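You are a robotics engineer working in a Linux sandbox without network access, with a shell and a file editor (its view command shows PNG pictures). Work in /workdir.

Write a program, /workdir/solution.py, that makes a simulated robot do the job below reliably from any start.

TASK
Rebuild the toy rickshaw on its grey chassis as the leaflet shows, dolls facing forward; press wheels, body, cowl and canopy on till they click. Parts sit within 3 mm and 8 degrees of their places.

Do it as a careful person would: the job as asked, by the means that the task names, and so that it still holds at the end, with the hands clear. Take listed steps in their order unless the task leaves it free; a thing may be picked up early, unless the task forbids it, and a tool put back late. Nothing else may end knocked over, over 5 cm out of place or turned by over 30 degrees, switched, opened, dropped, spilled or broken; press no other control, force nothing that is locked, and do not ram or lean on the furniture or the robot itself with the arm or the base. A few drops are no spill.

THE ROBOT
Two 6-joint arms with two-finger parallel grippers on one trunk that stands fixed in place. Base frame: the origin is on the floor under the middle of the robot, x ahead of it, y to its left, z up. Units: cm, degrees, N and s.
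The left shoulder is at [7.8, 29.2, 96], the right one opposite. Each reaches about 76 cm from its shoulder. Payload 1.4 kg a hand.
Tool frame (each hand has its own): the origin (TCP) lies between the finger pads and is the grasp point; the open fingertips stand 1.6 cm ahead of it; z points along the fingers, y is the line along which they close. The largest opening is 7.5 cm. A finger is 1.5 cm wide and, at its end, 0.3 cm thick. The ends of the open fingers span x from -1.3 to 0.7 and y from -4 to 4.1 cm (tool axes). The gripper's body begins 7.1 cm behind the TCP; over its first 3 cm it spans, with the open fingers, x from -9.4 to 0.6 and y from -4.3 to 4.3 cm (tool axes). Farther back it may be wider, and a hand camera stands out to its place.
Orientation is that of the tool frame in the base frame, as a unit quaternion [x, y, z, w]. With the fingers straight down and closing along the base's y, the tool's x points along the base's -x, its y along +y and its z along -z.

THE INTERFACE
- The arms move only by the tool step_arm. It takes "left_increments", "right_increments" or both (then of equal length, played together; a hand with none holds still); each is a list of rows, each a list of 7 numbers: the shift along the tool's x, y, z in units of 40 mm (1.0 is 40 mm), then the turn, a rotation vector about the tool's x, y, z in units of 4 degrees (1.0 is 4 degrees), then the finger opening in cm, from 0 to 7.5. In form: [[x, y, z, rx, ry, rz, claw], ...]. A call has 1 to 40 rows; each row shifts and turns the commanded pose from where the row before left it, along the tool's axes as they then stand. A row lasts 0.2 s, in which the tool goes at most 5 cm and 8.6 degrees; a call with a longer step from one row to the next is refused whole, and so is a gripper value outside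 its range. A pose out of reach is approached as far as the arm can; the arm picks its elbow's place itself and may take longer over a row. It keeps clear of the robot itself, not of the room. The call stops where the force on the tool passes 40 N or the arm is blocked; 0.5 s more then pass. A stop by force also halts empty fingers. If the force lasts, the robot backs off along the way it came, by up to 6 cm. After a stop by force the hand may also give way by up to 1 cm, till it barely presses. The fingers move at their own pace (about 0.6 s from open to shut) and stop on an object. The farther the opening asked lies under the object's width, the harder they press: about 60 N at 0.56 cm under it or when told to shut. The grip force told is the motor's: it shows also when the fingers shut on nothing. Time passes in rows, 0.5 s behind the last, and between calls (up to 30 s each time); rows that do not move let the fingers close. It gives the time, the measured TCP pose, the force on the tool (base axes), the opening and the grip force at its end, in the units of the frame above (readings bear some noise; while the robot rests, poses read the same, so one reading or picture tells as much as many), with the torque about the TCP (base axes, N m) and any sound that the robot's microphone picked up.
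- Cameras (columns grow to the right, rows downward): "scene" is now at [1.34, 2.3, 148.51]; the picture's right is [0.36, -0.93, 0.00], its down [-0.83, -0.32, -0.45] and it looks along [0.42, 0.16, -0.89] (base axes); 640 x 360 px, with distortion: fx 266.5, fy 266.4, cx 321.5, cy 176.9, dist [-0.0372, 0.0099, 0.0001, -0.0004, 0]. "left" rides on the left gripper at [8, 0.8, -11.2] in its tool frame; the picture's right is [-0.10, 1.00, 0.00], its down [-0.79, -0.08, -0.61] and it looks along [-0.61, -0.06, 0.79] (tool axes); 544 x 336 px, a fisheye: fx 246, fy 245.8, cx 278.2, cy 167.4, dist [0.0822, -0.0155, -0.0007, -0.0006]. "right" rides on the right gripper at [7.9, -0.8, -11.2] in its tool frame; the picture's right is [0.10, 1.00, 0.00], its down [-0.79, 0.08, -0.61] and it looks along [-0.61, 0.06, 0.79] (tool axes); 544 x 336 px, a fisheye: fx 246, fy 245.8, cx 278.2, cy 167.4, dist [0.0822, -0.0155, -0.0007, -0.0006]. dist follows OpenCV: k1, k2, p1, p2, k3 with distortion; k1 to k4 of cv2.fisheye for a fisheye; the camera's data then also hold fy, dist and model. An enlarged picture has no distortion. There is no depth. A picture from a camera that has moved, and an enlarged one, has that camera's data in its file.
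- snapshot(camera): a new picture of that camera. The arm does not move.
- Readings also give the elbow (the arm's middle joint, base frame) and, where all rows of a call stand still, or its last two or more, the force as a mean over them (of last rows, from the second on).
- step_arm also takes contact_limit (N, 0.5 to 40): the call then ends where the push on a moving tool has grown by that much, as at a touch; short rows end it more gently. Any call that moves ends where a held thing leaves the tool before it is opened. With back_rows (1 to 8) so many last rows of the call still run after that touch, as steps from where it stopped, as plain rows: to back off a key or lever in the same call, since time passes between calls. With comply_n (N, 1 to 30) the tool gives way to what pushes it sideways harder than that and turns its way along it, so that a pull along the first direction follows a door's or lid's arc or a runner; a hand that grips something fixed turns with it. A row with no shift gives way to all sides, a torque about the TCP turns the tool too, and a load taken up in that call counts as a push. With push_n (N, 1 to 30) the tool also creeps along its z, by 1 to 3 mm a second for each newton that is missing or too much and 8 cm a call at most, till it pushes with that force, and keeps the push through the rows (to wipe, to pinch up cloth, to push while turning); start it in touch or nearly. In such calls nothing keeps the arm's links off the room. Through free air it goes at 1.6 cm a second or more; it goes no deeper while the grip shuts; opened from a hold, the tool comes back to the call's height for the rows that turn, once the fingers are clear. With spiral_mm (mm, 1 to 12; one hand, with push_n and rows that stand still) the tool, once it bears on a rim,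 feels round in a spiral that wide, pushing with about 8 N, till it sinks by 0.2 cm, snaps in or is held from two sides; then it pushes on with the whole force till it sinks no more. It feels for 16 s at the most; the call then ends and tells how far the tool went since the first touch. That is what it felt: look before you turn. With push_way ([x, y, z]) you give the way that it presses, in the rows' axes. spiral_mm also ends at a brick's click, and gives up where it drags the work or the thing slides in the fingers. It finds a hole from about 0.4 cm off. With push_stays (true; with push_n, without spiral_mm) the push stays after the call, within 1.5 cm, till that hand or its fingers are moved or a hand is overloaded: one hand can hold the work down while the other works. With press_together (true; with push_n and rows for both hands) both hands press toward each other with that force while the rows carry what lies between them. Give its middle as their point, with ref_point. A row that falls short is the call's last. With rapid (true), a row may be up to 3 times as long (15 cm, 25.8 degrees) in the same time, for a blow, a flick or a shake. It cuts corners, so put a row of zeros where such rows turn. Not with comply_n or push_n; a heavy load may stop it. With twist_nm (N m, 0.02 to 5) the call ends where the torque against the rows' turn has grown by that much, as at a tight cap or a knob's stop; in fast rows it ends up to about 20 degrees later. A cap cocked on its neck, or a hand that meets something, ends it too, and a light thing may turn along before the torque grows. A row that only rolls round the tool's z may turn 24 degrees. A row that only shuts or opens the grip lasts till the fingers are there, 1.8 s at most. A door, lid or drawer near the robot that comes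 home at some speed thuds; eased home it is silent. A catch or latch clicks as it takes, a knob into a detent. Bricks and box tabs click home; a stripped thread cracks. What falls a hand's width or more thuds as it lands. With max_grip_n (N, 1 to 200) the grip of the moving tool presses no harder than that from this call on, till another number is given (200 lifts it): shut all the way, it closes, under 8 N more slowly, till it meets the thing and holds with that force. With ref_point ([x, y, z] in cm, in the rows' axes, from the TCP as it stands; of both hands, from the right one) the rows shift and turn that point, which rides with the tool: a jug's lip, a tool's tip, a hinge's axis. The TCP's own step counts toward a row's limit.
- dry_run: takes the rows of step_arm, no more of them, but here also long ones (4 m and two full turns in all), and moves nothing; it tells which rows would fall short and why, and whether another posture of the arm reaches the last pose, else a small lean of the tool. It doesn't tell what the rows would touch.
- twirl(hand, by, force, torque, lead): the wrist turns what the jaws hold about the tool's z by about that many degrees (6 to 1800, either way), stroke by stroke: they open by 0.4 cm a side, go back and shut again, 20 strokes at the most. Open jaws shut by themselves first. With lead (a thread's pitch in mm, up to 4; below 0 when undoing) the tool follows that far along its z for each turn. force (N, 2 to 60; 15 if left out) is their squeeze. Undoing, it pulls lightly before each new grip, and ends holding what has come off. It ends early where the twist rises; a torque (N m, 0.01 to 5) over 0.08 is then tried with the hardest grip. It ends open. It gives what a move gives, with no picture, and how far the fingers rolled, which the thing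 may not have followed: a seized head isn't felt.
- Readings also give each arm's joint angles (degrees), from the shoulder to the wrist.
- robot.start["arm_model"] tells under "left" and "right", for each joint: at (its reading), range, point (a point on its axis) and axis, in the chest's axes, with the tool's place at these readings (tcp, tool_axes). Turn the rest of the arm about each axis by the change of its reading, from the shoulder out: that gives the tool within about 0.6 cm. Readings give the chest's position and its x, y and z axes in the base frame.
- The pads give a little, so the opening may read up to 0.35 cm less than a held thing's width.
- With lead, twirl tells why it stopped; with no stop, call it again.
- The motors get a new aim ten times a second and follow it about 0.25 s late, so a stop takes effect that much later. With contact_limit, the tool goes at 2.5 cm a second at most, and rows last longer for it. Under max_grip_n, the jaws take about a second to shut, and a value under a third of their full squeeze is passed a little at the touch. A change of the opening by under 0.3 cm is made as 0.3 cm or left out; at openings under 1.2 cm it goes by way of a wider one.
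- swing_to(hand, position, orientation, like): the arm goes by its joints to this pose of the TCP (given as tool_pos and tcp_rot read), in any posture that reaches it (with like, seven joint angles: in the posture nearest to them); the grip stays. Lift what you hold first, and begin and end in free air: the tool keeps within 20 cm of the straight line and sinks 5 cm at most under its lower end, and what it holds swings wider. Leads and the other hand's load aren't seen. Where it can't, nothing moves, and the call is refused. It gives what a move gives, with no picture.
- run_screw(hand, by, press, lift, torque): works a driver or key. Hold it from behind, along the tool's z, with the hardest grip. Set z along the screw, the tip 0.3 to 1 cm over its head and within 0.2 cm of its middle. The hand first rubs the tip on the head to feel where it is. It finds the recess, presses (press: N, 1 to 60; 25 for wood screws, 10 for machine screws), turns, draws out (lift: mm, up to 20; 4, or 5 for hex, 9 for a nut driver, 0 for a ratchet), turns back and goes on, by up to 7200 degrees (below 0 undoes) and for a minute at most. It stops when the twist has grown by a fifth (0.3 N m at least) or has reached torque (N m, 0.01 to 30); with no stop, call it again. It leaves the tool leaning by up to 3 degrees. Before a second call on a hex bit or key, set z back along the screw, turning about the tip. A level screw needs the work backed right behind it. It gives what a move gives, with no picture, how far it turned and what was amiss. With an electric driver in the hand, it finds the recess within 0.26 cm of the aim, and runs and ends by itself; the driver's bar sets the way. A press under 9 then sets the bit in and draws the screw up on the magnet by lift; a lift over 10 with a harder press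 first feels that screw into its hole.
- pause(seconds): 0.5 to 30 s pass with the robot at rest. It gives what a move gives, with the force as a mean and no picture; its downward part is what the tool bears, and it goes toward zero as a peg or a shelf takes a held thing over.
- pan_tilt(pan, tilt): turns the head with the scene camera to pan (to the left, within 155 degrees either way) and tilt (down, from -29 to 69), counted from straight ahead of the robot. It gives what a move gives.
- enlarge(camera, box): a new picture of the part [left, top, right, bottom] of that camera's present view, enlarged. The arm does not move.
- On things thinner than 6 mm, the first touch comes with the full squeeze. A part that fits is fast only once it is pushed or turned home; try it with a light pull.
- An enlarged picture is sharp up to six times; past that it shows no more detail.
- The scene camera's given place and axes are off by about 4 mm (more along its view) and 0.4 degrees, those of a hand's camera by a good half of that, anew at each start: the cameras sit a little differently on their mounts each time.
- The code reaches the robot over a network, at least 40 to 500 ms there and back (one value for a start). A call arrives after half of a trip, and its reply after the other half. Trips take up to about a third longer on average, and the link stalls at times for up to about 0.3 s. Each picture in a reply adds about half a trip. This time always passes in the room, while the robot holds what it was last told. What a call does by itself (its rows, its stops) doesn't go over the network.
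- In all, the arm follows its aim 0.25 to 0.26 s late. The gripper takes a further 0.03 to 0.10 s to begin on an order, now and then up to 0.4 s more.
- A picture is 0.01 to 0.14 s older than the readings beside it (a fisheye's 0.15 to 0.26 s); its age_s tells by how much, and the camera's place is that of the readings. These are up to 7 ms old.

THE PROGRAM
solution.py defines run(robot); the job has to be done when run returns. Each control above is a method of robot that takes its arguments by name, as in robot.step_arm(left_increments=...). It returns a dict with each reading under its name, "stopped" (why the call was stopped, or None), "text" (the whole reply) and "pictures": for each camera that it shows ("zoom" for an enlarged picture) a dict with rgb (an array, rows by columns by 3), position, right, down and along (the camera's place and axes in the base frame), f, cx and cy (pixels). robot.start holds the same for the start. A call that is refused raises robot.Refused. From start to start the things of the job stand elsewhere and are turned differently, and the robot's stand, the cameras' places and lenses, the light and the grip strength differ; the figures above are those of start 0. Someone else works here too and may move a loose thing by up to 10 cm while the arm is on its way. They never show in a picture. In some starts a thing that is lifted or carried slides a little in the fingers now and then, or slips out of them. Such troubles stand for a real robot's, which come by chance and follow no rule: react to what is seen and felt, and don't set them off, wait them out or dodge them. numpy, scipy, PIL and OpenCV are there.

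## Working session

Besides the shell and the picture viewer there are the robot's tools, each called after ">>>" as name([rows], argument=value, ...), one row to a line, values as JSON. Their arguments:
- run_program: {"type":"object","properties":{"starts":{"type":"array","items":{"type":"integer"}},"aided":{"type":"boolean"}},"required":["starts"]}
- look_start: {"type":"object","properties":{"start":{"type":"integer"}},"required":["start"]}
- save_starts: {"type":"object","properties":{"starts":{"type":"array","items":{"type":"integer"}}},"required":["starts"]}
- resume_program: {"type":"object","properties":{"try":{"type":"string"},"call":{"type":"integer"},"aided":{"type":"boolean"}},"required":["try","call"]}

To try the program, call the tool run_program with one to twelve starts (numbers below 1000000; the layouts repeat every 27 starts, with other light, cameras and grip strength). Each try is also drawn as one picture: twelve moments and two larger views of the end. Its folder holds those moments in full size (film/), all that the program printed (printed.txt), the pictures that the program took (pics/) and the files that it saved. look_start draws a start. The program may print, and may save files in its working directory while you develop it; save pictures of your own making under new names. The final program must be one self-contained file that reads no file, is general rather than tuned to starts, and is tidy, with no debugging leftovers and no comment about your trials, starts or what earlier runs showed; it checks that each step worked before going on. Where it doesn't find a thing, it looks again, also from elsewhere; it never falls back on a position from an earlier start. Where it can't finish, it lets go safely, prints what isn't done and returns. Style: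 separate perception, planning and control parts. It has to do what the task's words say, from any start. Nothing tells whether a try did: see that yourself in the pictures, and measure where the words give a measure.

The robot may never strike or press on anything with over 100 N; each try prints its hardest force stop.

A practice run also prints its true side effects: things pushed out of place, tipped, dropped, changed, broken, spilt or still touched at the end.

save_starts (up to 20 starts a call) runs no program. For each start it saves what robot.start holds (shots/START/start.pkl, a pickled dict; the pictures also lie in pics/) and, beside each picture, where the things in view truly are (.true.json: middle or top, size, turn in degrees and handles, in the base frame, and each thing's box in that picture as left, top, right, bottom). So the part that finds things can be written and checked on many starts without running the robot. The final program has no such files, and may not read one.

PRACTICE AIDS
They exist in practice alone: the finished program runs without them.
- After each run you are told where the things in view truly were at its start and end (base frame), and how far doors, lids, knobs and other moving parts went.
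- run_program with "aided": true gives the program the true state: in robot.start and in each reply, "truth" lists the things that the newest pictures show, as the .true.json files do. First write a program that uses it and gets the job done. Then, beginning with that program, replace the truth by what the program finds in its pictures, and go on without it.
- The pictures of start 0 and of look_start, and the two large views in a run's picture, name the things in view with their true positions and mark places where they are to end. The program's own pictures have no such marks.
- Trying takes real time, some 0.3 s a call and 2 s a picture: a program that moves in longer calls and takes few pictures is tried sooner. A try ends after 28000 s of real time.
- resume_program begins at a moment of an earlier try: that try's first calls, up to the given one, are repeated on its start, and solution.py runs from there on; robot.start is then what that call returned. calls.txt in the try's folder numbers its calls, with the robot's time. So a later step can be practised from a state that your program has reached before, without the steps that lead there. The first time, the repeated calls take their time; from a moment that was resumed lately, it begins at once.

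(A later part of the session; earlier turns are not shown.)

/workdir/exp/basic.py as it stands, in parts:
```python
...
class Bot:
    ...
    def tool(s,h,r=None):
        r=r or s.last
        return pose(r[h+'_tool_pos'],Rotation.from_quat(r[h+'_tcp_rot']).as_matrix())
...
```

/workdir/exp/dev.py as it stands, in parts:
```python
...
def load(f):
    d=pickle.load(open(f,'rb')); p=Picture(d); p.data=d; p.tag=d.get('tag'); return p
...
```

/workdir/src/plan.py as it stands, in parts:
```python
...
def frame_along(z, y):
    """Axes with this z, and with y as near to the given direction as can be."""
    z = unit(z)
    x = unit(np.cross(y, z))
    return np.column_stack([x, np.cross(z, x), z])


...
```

View /tmp/a.png

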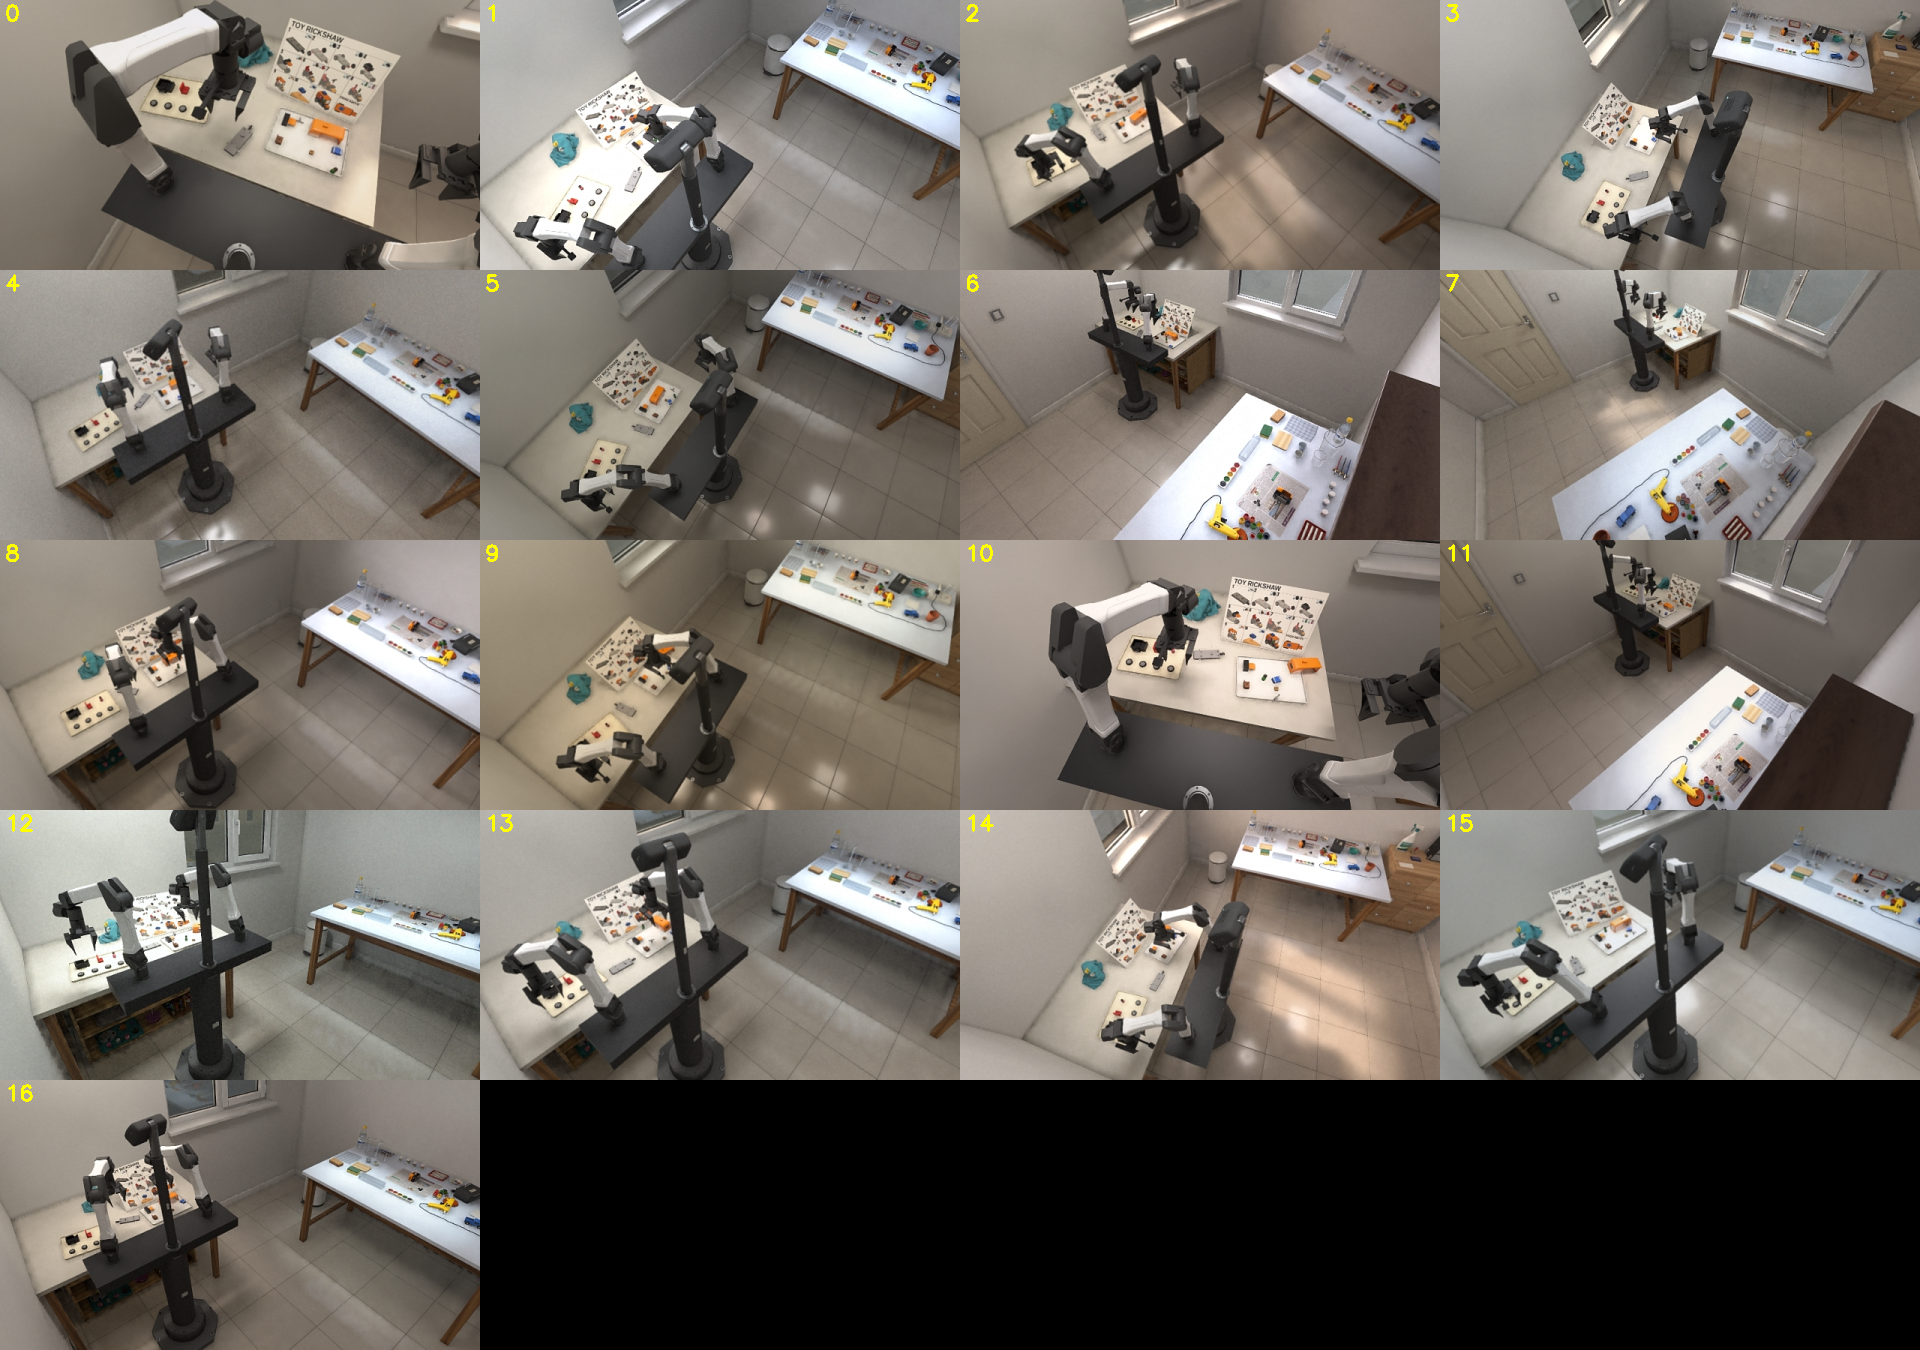

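View /tmp/b.png

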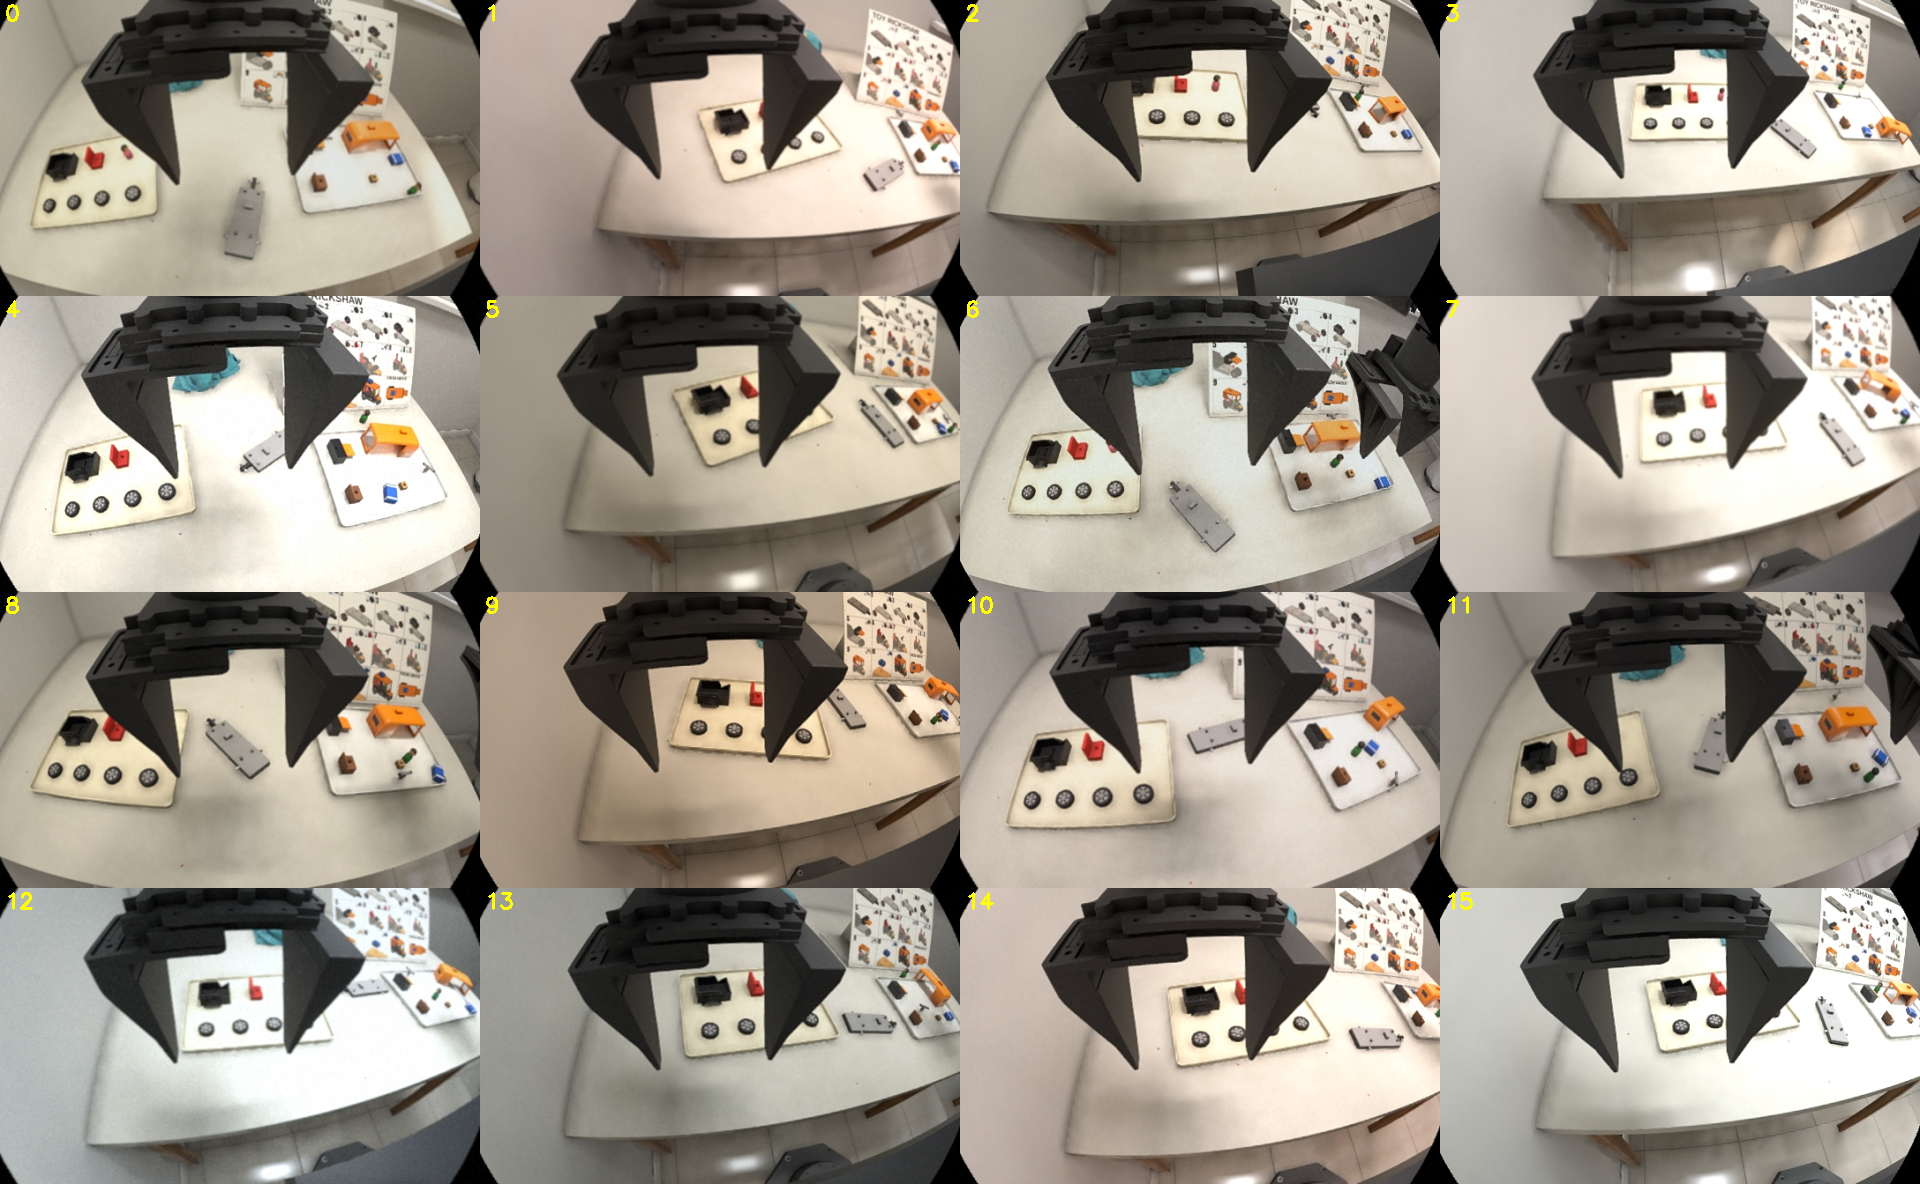

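```bash
cd /workdir/runs/012_start6 && grep -v "  see" log.txt | cut -c1-260 | head -60; ls; python - <<'E'
import pickle
s=pickle.load(open('/workdir/shots/0/start.pkl','rb'))
print(s['arm_model']['left'])
E
```

```text
no viewpoint (0.3, -0.5, -1)
  miss [ 0.03 -0.06 -0.08  0.16 -0.03 -0.04]
  miss [-0.03  0.02  0.01  0.1  -0.19  0.04] [0.   0.   0.01]
  gripped chassis 4.93 52.0 [0.41 0.67 0.97] [-0.04 -0.   -0.    0.08 -0.07  0.08]
  in hand [-0.17 -0.01  0.05  0.06  1.16 -0.15] 4.93
  miss [ 0.03  0.03  0.   -0.27  0.09 -0.19]
  miss [ 0.03  0.03  0.   -0.27  0.09 -0.19] [-0.02 -0.33  0.42]
  gripped wheel3 3.3 52.4 [ 0.41 -0.04  1.05] [ 0.03  0.01  0.04 -0.17  0.31 -0.19]
  in hand [ 0.02  0.01 -0.04  0.04 -2.29  0.16] 3.3
CHECKPOINT held call 34 clock 48.1
meeting -31.048829157962796 1.12328482752469 [30.89  9.89 87.41] [ 35.01  65.46  89.26 -64.87  17.77  90.3 ] [ 37.4   24.85  82.1   75.19  90.84 -20.62]
 rel [-0.66 -0.09  2.61  0.36 -0.5  -0.92] [0.04 0.05 0.05]
 rel [-0.13 -0.1   1.12 -0.01  0.29  0.02] [0.03 0.04 0.03]
 rel [-0.02  0.02  0.95 -0.13  0.06  0.08]
CHECKPOINT hover call 46 clock 63.8
press 0.15 [-0.04  0.01  0.88 -0.3   0.03 -0.09] L [-0.    0.02  0.07  0.06  0.1   0.  ] [-0.01  0.17  0.25] R [ 0.   -0.01  0.    0.08  0.17  0.01] [-0.33 -0.18 -0.16] []
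press 0.3 [-0.03 -0.02  0.76 -0.3   0.02 -0.09] L [0.02 0.01 0.19 0.06 0.1  0.  ] [-0.21 -0.26  0.22] R [ 0.   -0.01  0.    0.08  0.17  0.01] [-0.44 -0.16  0.01] []
press 0.45 [ 0.04  0.04  0.55 -0.09 -0.4  -0.  ] L [-0.03 -0.03  0.43  0.26 -0.01  0.1 ] [ 0.66 -0.77  0.5 ] R [-0.02 -0.02  0.   -0.06  0.01 -0.17] [-0.29 -0.21 -0.36] []
press 0.6 [ 0.05  0.02  0.39 -0.08 -0.41  0.15] L [-0.01 -0.03  0.59  0.26 -0.01 -0.05] [ 0.39 -0.3   0.11] R [-0.02 -0.02  0.   -0.06  0.01 -0.17] [-0.43  0.47 -0.34] []
 rel [ 0.06  0.04  0.36  0.02 -0.27  0.16] [0.03 0.04 0.03]
press 0.75 [ 0.05  0.09  0.32  0.11 -0.21  0.16] L [-0.06 -0.03  0.64  0.2  -0.11 -0.06] [ 0.01 -0.01  0.47] R [-0.02 -0.03  0.   -0.06  0.01 -0.17] [-0.59 -0.26 -0.52] []
press 0.9 [ 0.03  0.05  0.19  0.02 -0.44  0.25] L [-0.03 -0.03  0.83  0.2  -0.11 -0.06] [ 0.08 -0.25  1.67] R [-0.   -0.07 -0.01 -0.02 -0.07 -0.41] [-0.22 -0.07 -2.22] []
press 1.05 [-0.    0.04  0.16 -0.01 -0.52  0.18] L [-0.03 -0.01  0.88  0.2  -0.11 -0.06] [-0.01 -0.61  2.79] R [-0.   -0.09 -0.01 -0.01  0.01 -0.49] [-0.45  0.55 -2.46] []
press 1.2 [ 0.05  0.05  0.12 -0.12 -1.    0.18] L [-0.04 -0.07  1.    0.2  -0.11 -0.06] [ 0.2  -0.88  3.96] R [-0.02 -0.13 -0.   -0.02  0.02 -0.99] [-0.03  0.5  -3.93] []
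 rel [ 0.06  0.05  0.17 -0.08 -1.05  0.25] [0.03 0.03 0.03]
press 1.35 [ 0.06  0.04  0.12 -0.21 -1.16  0.27] L [-0.03 -0.09  1.11  0.2  -0.11 -0.06] [-0.09 -0.81  4.25] R [-0.   -0.18 -0.01  0.08  0.01 -1.14] [-0.39  0.38 -3.69] []
press 1.5 [ 0.03  0.02  0.11 -0.24 -1.23  0.35] L [ 0.01 -0.07  1.22  0.2  -0.11 -0.06] [ 0.32 -0.75  4.9 ] R [ 0.01 -0.27 -0.01  0.09 -0.07 -1.22] [-0.07  0.85 -4.53] []
press 1.65 [ 0.05  0.08  0.1  -0.41 -1.24  0.45] L [-0.03 -0.07  1.33  0.2  -0.11 -0.06] [ 0.02 -1.07  5.58] R [ 0.   -0.38 -0.    0.26 -0.15 -1.27] [ 0.27  1.12 -5.06] []
press 1.8 [ 0.05  0.06  0.06 -0.46 -1.39  0.46] L [-0.   -0.09  1.45  0.2  -0.11 -0.06] [ 0.08 -1.08  6.2 ] R [ 0.02 -0.45  0.01  0.29 -0.15 -1.43] [ 0.38  0.87 -5.85] []
 rel [ 0.06  0.05  0.14 -0.35 -1.39  0.39] [0.03 0.03 0.03]
press 1.95 [ 0.07  0.02  0.13 -0.42 -1.59  0.59] L [ 0.02 -0.09  1.64  0.24 -0.27 -0.16] [ 0.2  -1.14  7.51] R [ 0.01 -0.62 -0.02  0.48 -0.23 -1.65] [ 0.09  0.76 -7.05] []
press 2.1 [ 0.08 -0.03  0.13 -0.42 -1.6   0.59] L [ 0.04 -0.09  1.75  0.24 -0.27 -0.16] [ 0.28 -1.39  7.38] R [ 0.   -0.73 -0.04  0.48 -0.23 -1.65] [-0.23  1.07 -6.48] []
press 2.25 [ 0.07 -0.02  0.09 -0.66 -1.78  0.68] L [ 0.05 -0.09  1.89  0.2  -0.11 -0.16] [ 0.44 -1.7   8.56] R [ 0.01 -0.82 -0.02  0.52 -0.31 -1.89] [-0.46  1.22 -8.09] []
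press 2.4 [ 0.08 -0.01  0.06 -0.72 -1.93  0.59] L [ 0.04 -0.1   1.96  0.2  -0.11 -0.06] [-0.39 -1.53  8.68] R [ 0.   -0.85 -0.02  0.54 -0.31 -2.05] [-0.19  1.1  -7.82] []
 rel [ 0.06  0.04  0.13 -0.65 -1.89  0.58] [0.03 0.03 0.03]
press 2.55 [ 0.09 -0.    0.08 -0.74 -2.12  0.68] L [ 0.07 -0.11  2.14  0.2  -0.11 -0.06] [ 0.37 -1.7   9.57] R [-0.03 -0.97 -0.03  0.58 -0.39 -2.29] [-0.31  1.52 -9.74] []
press 2.7 [ 0.09  0.01  0.06 -0.8  -2.27  0.68] L [ 0.05 -0.1   2.21  0.2  -0.11 -0.06] [-0.12 -1.72 10.01] R [-0.02 -1.01 -0.03  0.6  -0.39 -2.45] [-0.27  1.33 -9.65] []
press 2.85 [ 0.07 -0.    0.04 -1.06 -2.52  0.78] L [ 0.09 -0.11  2.34  0.26 -0.01 -0.05] [ 0.73 -1.45 11.28] R [-0.   -1.11 -0.02  0.71 -0.48 -2.68] [ -0.23   1.64 -10.81] []
press 3.0 [ 0.08 -0.02  0.01 -1.08 -2.77  0.96] L [ 0.11 -0.11  2.45  0.26 -0.01 -0.15] [ 0.37 -2.04 11.52] R [-0.01 -1.17 -0.02  0.67 -0.55 -2.94] [ -0.19   1.65 -11.35] []
 rel [ 0.07  0.03  0.09 -1.03 -2.73  0.86] [0.03 0.03 0.03]
press 3.15 [ 0.06  0.03  0.07 -1.27 -2.89  0.96] L [ 0.14 -0.09  2.57  0.26 -0.01 -0.15] [-0.15 -2.12 12.5 ] R [-0.03 -1.26 -0.    0.86 -0.63 -3.15] [ -0.36   1.56 -11.89] []
press 3.3 [ 0.11  0.02  0.02 -1.33 -2.86  0.98] L [ 0.15 -0.14  2.71  0.26 -0.01 -0.15] [ 0.3  -1.98 12.7 ] R [-0.01 -1.36 -0.01  0.94 -0.64 -3.14] [ -0.46   1.96 -12.27] []
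press 3.45 [ 0.08  0.05 -0.01 -1.3  -2.78  1.04] L [ 0.14 -0.13  2.86  0.2  -0.11 -0.06] [ 0.78 -2.23 14.26] R [ 0.01 -1.49 -0.    1.03 -0.79 -3.13] [ -0.69   2.12 -13.3 ] []
   SOUND 80 heard snap
press 3.6 [ 0.13  0.03 -0.12 -1.27 -2.09  1.31] L [ 0.15 -0.06  3.01  0.04 -0.16 -0.16] [-0.09 -2.06 13.52] R [-0.07 -1.58  0.01  1.2  -0.95 -2.61] [ -0.16   1.94 -13.  ] []
 rel [ 0.07  0.03  0.06 -1.22 -2.11  1.29] [0.03 0.03 0.03]
CHECKPOINT pressed call 82 clock 97.3
 rel [ 0.07  0.04  0.07  0.38 -1.22  0.53] [0.04 0.04 0.03]
 rel [ 0.08  0.08  0.04  2.25 -1.14  0.94] [0.03 0.03 0.03]
[{'name': 'rickshaw chassis', 'centre': [37.0, 13.7, 87.4], 'size': [15.7, 5.0, 2.0], 'yaw': 37.0, 'tilt': 90, 'foot_top_z': [84.8, 89.9]}, {'name': 'rickshaw wheel', 'centre': [33.1, 11.1, 90.5], 'size': [3.4, 3.4, 1.1], 'yaw': -147.0, 'tilt': 0, 'foot_top_z'
calls.txt
film
film.png
log.txt
pics
printed.txt
solution.py
state_held.pkl
state_hover.pkl
state_pressed.pkl
v_001own.pkl
v_001own.png
v_002own.pkl
v_002own.png
v_006.pkl
v_006.png
v_008.pkl
v_008.png
v_010.pkl
v_010.png
v_013.pkl
v_013.png
v_015.pkl
v_015.png
v_018.pkl
v_018.png
v_020.pkl
v_020.png
v_025.pkl
v_025.png
v_028.pkl
v_028.png
v_030.pkl
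v_030.png
v_034.pkl
v_034.png
v_036.pkl
v_036.png
v_038h3.pkl
v_038h3.png
v_039h3.pkl
v_039h3.png
v_042h1.pkl
v_042h1.png
v_043h1.pkl
v_043h1.png
v_051p.pkl
v_051p.png
v_052p.pkl
v_052p.png
v_057p.pkl
v_057p.png
v_058p.pkl
v_058p.png
v_063p.pkl
v_063p.png
v_064p.pkl
v_064p.png
v_069p.pkl
v_069p.png
v_070p.pkl
v_070p.png
v_075p.pkl
v_075p.png
v_076p.pkl
v_076p.png
v_081p.pkl
v_081p.png
v_082p.pkl
v_082p.png
v_084back.pkl
v_084back.png
v_085back.pkl
v_085back.png
v_088end.pkl
v_088end.png
v_089end.pkl
v_089end.png
{'at': [24.68, 5.22, 0.0, 91.32, 83.35, 89.87, 24.58], 'range': [[-148.0, 173.0], [-88.0, 118.0], [0.0, 0.0], [2.0, 175.0], [-88.0, 88.0], [2.0, 178.0], [-118.0, 118.0]], 'point': [[6.0, 30.0, -4.09], [7.82, 29.16, 0.0], [7.82, 29.16, 0.0], [10.0, 28.16, 26.29], [32.73, 17.71, 29.46], [36.34, 16.06, 22.07], [32.75, 17.7, 18.53]], 'axis': [[0.0, 0.0, -1.0], [0.4176, 0.9086, 0.0], [0.0, 0.0, 0.0], [0.4176, 0.9086, 0.0], [0.4176, 0.9086, 0.0], [0.9086, -0.4176, 0.0019], [-0.0008, 0.0028, 1.0]], 'slides': [False, False, False, False, False, False, False], 'tcp': [28.36, 17.67, 5.43], 'tool_axes': [[-1.0, 0.0019, -0.0008], [0.0019, 1.0, -0.0028], [0.0008, -0.0028, -1.0]]}
```

```bash
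cd /workdir && python - <<'E'
import json
for s in range(17):
    T={}
    for c in ('left','right','scene'):
        for t in json.load(open(f'shots/{s}/pics/000_{c}.true.json'))['things']: T[(t['name'],tuple(t['centre']))]=t
    o=[]
    for (n,c),t in T.items():
        if any(k in n for k in ('chassis','driver doll','handle','suit','canopy','tray')): o.append(f"{n.split()[-1] if 'tray' not in n else n[:2]}({c[0]:.0f},{c[1]:.0f},{c[2]:.1f})y{t['yaw']:.0f}"+(f"t{t['tilt']}" if t['tilt'] else ''))
    print(s,len(T),' '.join(o))
E
```

```text
0 16 chassis(34,15,75.0)y-17 doll(34,-23,76.4)y77 handlebar(52,-6,74.9)y-90t90 suitcase(43,-23,75.2)y90 canopy(49,-17,77.6)y-91 wh(44,-11,74.8)y-91 cr(44,48,74.7)y-82
1 16 chassis(43,1,75.0)y-69 doll(52,-26,76.4)y43 handlebar(66,-20,74.5)y-92t90 suitcase(44,-32,75.2)y169 canopy(57,-32,77.6)y-93 wh(52,-26,74.8)y-93 cr(56,30,74.7)y-72
2 15 chassis(54,17,75.0)y-177 doll(55,-4,76.4)y-3 handlebar(61,-10,75.3)y164 suitcase(41,-18,75.2)y-91 canopy(49,-13,77.6)y102 cr(51,49,74.7)y-93 wh(47,-8,74.8)y-91
3 15 chassis(49,15,75.0)y33 doll(72,-21,76.0)y-57 handlebar(66,-26,75.7)y50 suitcase(49,-17,75.2)y-18 canopy(48,-31,77.5)y-106t3 wh(57,-19,74.8)y-93
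4 16 chassis(50,14,75.0)y122 doll(58,-13,76.0)y25 handlebar(40,-23,75.7)y132 suitcase(36,-9,75.2)y-23 canopy(48,-15,77.6)y81 cr(46,47,74.7)y-80 wh(43,-12,74.8)y-90
5 15 chassis(50,12,75.0)y16 doll(46,-20,76.4)y-172 handlebar(51,-24,74.9)y-2t90 suitcase(46,-15,75.2)y147 canopy(56,-13,77.6)y-81 cr(56,44,74.7)y-71
6 16 chassis(34,15,75.0)y35 doll(41,-18,76.4)y-134 handlebar(56,-26,74.5)y-90t90 suitcase(34,-30,75.2)y-92 canopy(47,-19,77.6)y90 wh(43,-18,74.8)y-89
7 16 chassis(39,6,75.0)y8 doll(39,-23,76.4)y-106 handlebar(44,-36,75.7)y-55 suitcase(42,-28,75.2)y96 canopy(53,-24,77.6)y58 wh(49,-22,74.8)y-93 cr(51,36,74.7)y-94
8 16 chassis(51,20,75.0)y38 doll(45,-18,76.4)y96 handlebar(41,-13,75.7)y-177 suitcase(41,-26,75.2)y-28 canopy(54,-19,77.6)y-92 wh(49,-13,74.8)y-92 cr(50,44,74.7)y-93
9 16 chassis(50,14,75.0)y5 doll(42,-18,76.4)y46 handlebar(40,-33,75.7)y109 suitcase(44,-27,75.2)y-46 canopy(54,-35,77.5)y-107t3 wh(48,-20,74.8)y-91 cr(49,37,74.7)y-102
10 16 chassis(55,7,75.0)y-76 doll(47,-20,76.4)y-64 handlebar(38,-25,75.7)y-130 suitcase(47,-26,75.2)y-63 canopy(56,-38,77.5)y-75t3 cr(49,34,74.7)y-89 wh(48,-23,74.8)y-85
11 16 chassis(49,6,75.0)y-26 doll(34,-24,76.4)y-76 handlebar(57,-30,75.3)y20 suitcase(37,-32,75.2)y-151 canopy(46,-26,77.6)y-93 wh(42,-20,74.8)y-93 cr(46,35,74.7)y-81
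12 16 chassis(53,9,75.0)y92 doll(46,-15,76.4)y38 handlebar(57,-12,75.7)y94 suitcase(40,-30,75.2)y-178 canopy(52,-32,77.5)y-125t3 wh(48,-16,74.8)y-90 cr(51,40,74.7)y-95
13 16 chassis(42,6,75.0)y-96 doll(60,-21,76.0)y38 handlebar(45,-16,75.7)y158 suitcase(42,-31,75.2)y-89 canopy(53,-30,77.5)y4t3 wh(47,-21,74.8)y-89 cr(49,34,74.7)y-87
14 16 chassis(41,2,75.0)y-96 doll(46,-32,76.4)y-9 handlebar(57,-29,74.9)y101t90 suitcase(44,-36,75.2)y-156 canopy(52,-35,77.6)y-99 wh(48,-28,74.8)y-99 cr(51,32,74.7)y-85
15 16 chassis(50,18,75.0)y-14 doll(61,-10,76.4)y57 handlebar(45,-21,75.7)y-61 suitcase(50,-22,75.2)y-119 canopy(57,-20,77.6)y88 cr(56,45,74.7)y-81 wh(52,-14,74.8)y-92
16 16 chassis(48,7,75.0)y69 doll(36,-19,76.4)y73 suitcase(42,-32,75.2)y-161 canopy(48,-25,77.6)y-88 wh(43,-19,74.8)y-88 cr(44,34,74.7)y-98
```

```bash
cd /workdir && mkdir -p old && cp -r src old/src1 && cat > src/geo.py <<'E'
import numpy as np
from scipy.spatial.transform import Rotation

SKEW = np.array([np.cross(np.eye(3), axis) for axis in np.eye(3)]).reshape(3, 9)
UP = np.array([0.0, 0.0, 1.0])


def norm(v):
    return np.linalg.norm(v, axis=-1)


def unit(v):
    v = np.asarray(v, float)
    return v / (norm(v)[..., None] + 1e-12)


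def direction(axis):
    return np.eye(3)["xyz".index(axis)] if isinstance(axis, str) else unit(axis)


def skew(v):
    return (v @ SKEW).reshape(*np.shape(v), 3)


def rot(vector):
    """The rotation matrix of a rotation vector in radians. Like most helpers here, it also takes stacks."""
    vector = np.asarray(vector, float)
    angle = norm(vector)[..., None, None] + 1e-12
    k = skew(vector) / angle
    return np.eye(3) + np.sin(angle) * k + (1 - np.cos(angle)) * k @ k


def rotvec(matrix):
    return Rotation.from_matrix(matrix[:3, :3]).as_rotvec()


def pose(position=(0, 0, 0), axes=np.eye(3)):
    t = np.zeros((*np.broadcast_shapes(np.shape(position)[:-1], np.shape(axes)[:-2]), 4, 4))
    t[..., :3, :3], t[..., :3, 3], t[..., 3, 3] = axes, position, 1
    return t


def shift(x=0.0, y=0.0, z=0.0):
    return pose((x, y, z))


def turn(axis, degrees):
    return pose(axes=rot(direction(axis) * np.radians(degrees)[..., None]))


def inv(t):
    return pose(-np.einsum("...ji,...j->...i", t[..., :3, :3], t[..., :3, 3]), t[..., :3, :3].swapaxes(-1, -2))


def apply(t, points):
    points = np.asarray(points, float)
    return points @ t[..., :3, :3].swapaxes(-1, -2) + (t[..., :3, 3] if points.ndim == 1 else t[..., None, :3, 3])


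def angle_to(a, b):
    """The angle in degrees between two directions."""
    return np.degrees(np.arccos(np.clip(np.sum(unit(a) * unit(b), -1), -1, 1)))


def angle_between(a, b):
    """The angle in degrees between the orientations of two poses."""
    return np.degrees(np.arccos(np.clip((np.sum(a[..., :3, :3] * b[..., :3, :3], (-1, -2)) - 1) / 2, -1, 1)))


def blend(a, b, s):
    return pose(a[:3, 3] + s * (b[:3, 3] - a[:3, 3]), a[:3, :3] @ rot(s * rotvec(inv(a) @ b)))


def frame_along(z, y):
    """Axes with this z, and with y as near to the given direction as can be."""
    z = unit(z)
    x = unit(np.cross(y, z))
    return np.stack([x, np.cross(z, x), np.broadcast_to(z, x.shape)], -1)


def heading(v):
    return np.degrees(np.arctan2(v[..., 1], v[..., 0]))


def wrap(degrees, period=360.0):
    return (degrees + period / 2) % period - period / 2


def orthonormal(matrix):
    u, _, v = np.linalg.svd(matrix)
    return u @ v


def adjoint(t):
    matrix = np.zeros((6, 6))
    matrix[:3, :3] = matrix[3:, 3:] = t[:3, :3]
    matrix[:3, 3:] = skew(t[:3, 3]) @ t[:3, :3]
    return matrix


def twist_pose(twist):
    return pose(twist[:3], rot(twist[3:]))


def pose_twist(t):
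    return np.r_[t[:3, 3], rotvec(t)]


def spread(cm, degrees, at=None):
    """The covariance of a pose with these standard deviations along and about its axes, or those of frame `at`."""
    covariance = np.diag(np.r_[np.broadcast_to(cm, 3), np.radians(np.broadcast_to(degrees, 3))] ** 2)
    return covariance if at is None else adjoint(at) @ covariance @ adjoint(at).T
E
cat > src/kin.py <<'E'
import numpy as np
from geo import *

JOINTS = [0, 1, 3, 4, 5, 6]


class Chain:
    """The kinematics of one arm, as its motors read it. Joint angles are in degrees; stacks are welcome."""

    def __init__(self, start, side):
        model = start["arm_model"][side]
        chest = pose(start["chest position"], orthonormal(np.array(start["chest axes"]).T))
        self.home = np.array(model["at"])[JOINTS]
        self.limits = np.array(model["range"])[JOINTS]
        self.points = apply(chest, np.array(model["point"])[JOINTS])
        self.axes = unit(np.array(model["axis"])[JOINTS] @ chest[:3, :3].T)
        self.tool = chest @ pose(model["tcp"], orthonormal(np.array(model["tool_axes"]).T))
        self.base = self.points[0]
        wrist = self.points[5] + self.axes[5] * (self.axes[5] @ (self.points[4] - self.points[5]))
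        self.wrist_in_tool = apply(inv(self.tool), wrist)
        self.outward = unit((wrist - self.base) * [1, 1, 0])
        self.sideways = np.cross(UP, self.outward)
        plane = [(p - self.base) @ self.outward + 1j * p[2] for p in (*self.points[1:4], wrist)]
        self.shoulder, self.links = plane[0], np.diff(plane)
        self.signs = np.sign([self.axes[0][2], *(-self.axes[1:4] @ self.sideways)])

    def forward(self, q):
        """The tool's pose, and a point on each joint's axis and its direction."""
        turns = rot(self.axes * np.radians(q - self.home)[..., None])
        steps = pose(self.points - np.einsum("...kij,kj->...ki", turns, self.points), turns)
        for joint in range(1, 6):
            steps[..., joint, :, :] = steps[..., joint - 1, :, :] @ steps[..., joint, :, :]
        points, axes = (np.einsum("...kij,kj->...ki", steps[..., :3, :3], v) for v in (self.points, self.axes))
        return steps[..., 5, :, :] @ self.tool, points + steps[..., :3, 3], axes

    def pose(self, q):
        return self.forward(q)[0]

    def inverse(self, target):
        """The elbow-up joint angles of a pose, whatever the joints' ranges; out of reach, the arm is straight."""
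        wrist = apply(target, self.wrist_in_tool) - self.base * [1, 1, 0]
        swing = np.radians(heading(wrist) - heading(self.outward))
        axes = rot(-swing[..., None] * UP) @ target[..., :3, :3]
        last = np.exp(1j * np.arctan2(axes[..., 2, 2], axes[..., 2] @ self.outward))
        upper, fore, hand = np.abs(self.links)
        span = norm(wrist[..., :2]) + 1j * wrist[..., 2] - last * hand - self.shoulder
        length = np.clip(abs(span), abs(upper - fore) + 0.01, upper + fore - 0.01)
        span *= length / abs(span)
        elbow = span / length * upper * np.exp(1j * np.arccos((upper ** 2 + length ** 2 - fore ** 2) / (2 * upper * length)))
        pitches = np.angle(np.stack([elbow, span - elbow, last], -1) / self.links)
        turns = [swing, *np.moveaxis(np.diff(pitches, prepend=0), -1, 0)]
        turns = [angle * sign for angle, sign in zip(turns, self.signs)]
        axes = rot(self.sideways * pitches[..., 2:]) @ axes
        for joint, column in ((4, 2), (5, 0)):
            first, now = self.tool[:3, column], axes[..., column]
            turns.append(np.arctan2(now @ np.cross(self.axes[joint], first), now @ first))
            axes = rot(-self.axes[joint] * turns[-1][..., None]) @ axes
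        middle = self.limits.mean(1)
        return middle + wrap(self.home + np.degrees(np.stack(turns, -1)) - middle)

    def leeway(self, q):
        """How many degrees the nearest joint is from its end. A nearly straight elbow counts as an end, and so does
        a wrist that is nearly locked."""
        bend = np.degrees(np.angle(self.links[0] / self.links[1])) - self.signs[2] * (q[..., 2] - self.home[2])
        ends = np.minimum(q - self.limits[:, 0], self.limits[:, 1] - q) - [0, 0, 0, 0, 12, 0]
        return np.minimum(ends.min(-1), bend - 15)

    def weight_torques(self, q):
        """Roughly what the arm's own weight puts on each joint, in N m."""
        t, points, axes = self.forward(q)
        places = [points[1], points[1:3].mean(0), points[2:4].mean(0), points[4], points[5], apply(t, (-4, 0, -10))]
        levers = np.triu(np.tile([0, 14, 10, 4.5, 4, 7.5], (6, 1)))[..., None] * (places - points[:, None])
        return np.sum(np.cross(UP, levers.sum(1)) * axes, 1) / 100
E
python - <<'E'
import sys,pickle,time,importlib
import numpy as np
sys.path.insert(0,'/workdir/old/src1')
import kin as k1, geo as g1
s=pickle.load(open('/workdir/shots/0/start.pkl','rb'))
c1=k1.Chain(s,'left')
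del sys.modules['kin'],sys.modules['geo']; sys.path[0]='/workdir/src'
import kin as k2
c2=k2.Chain(s,'left')
rng=np.random.default_rng(0)
q=rng.uniform([-50,0,40,-80,20,-110],[90,80,130,80,160,110],(2000,6))
t=time.time(); T,P,A=c2.forward(q); print(time.time()-t); t=time.time(); q2=c2.inverse(T); print(time.time()-t)
print(np.percentile(np.abs(q2-q).max(1),[50,90,95,99]))
a=c1.forward(q[0]); print(np.abs(a[0]-T[0]).max(),np.abs(a[1]-P[0]).max(),np.abs(a[2]-A[0]).max(), c1.inverse(T[0])-c2.inverse(T[0]), c1.weight_torques(q[0])-c2.weight_torques(q[0]))
t=time.time(); [c2.inverse(T[0]) for _ in range(100)]; print((time.time()-t)/100)
t=time.time(); [c2.forward(q[0]) for _ in range(100)]; print((time.time()-t)/100)
e=np.abs(c2.pose(q2)-T); print(np.percentile(e[:,:3,3].max(1),[50,90,99]))
E
```

```text
0.008218050003051758
0.0028650760650634766
[0.01596102 0.02296437 0.02659761 0.033336  ]
4.069988790433854e-11 2.0321522242738865e-11 1.1934897514720433e-12 [ 0.00000000e+00  1.98400869e-08 -5.87166369e-08  3.88750436e-08
 -3.83408860e-11 -2.88196134e-11] [0.00000000e+00 3.58824082e-13 1.01696429e-13 1.75415238e-14
 7.68829445e-13 3.84761667e-15]
0.00016485929489135743
3.9224624633789065e-05
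[0.00312915 0.00400204 0.00467201]
```

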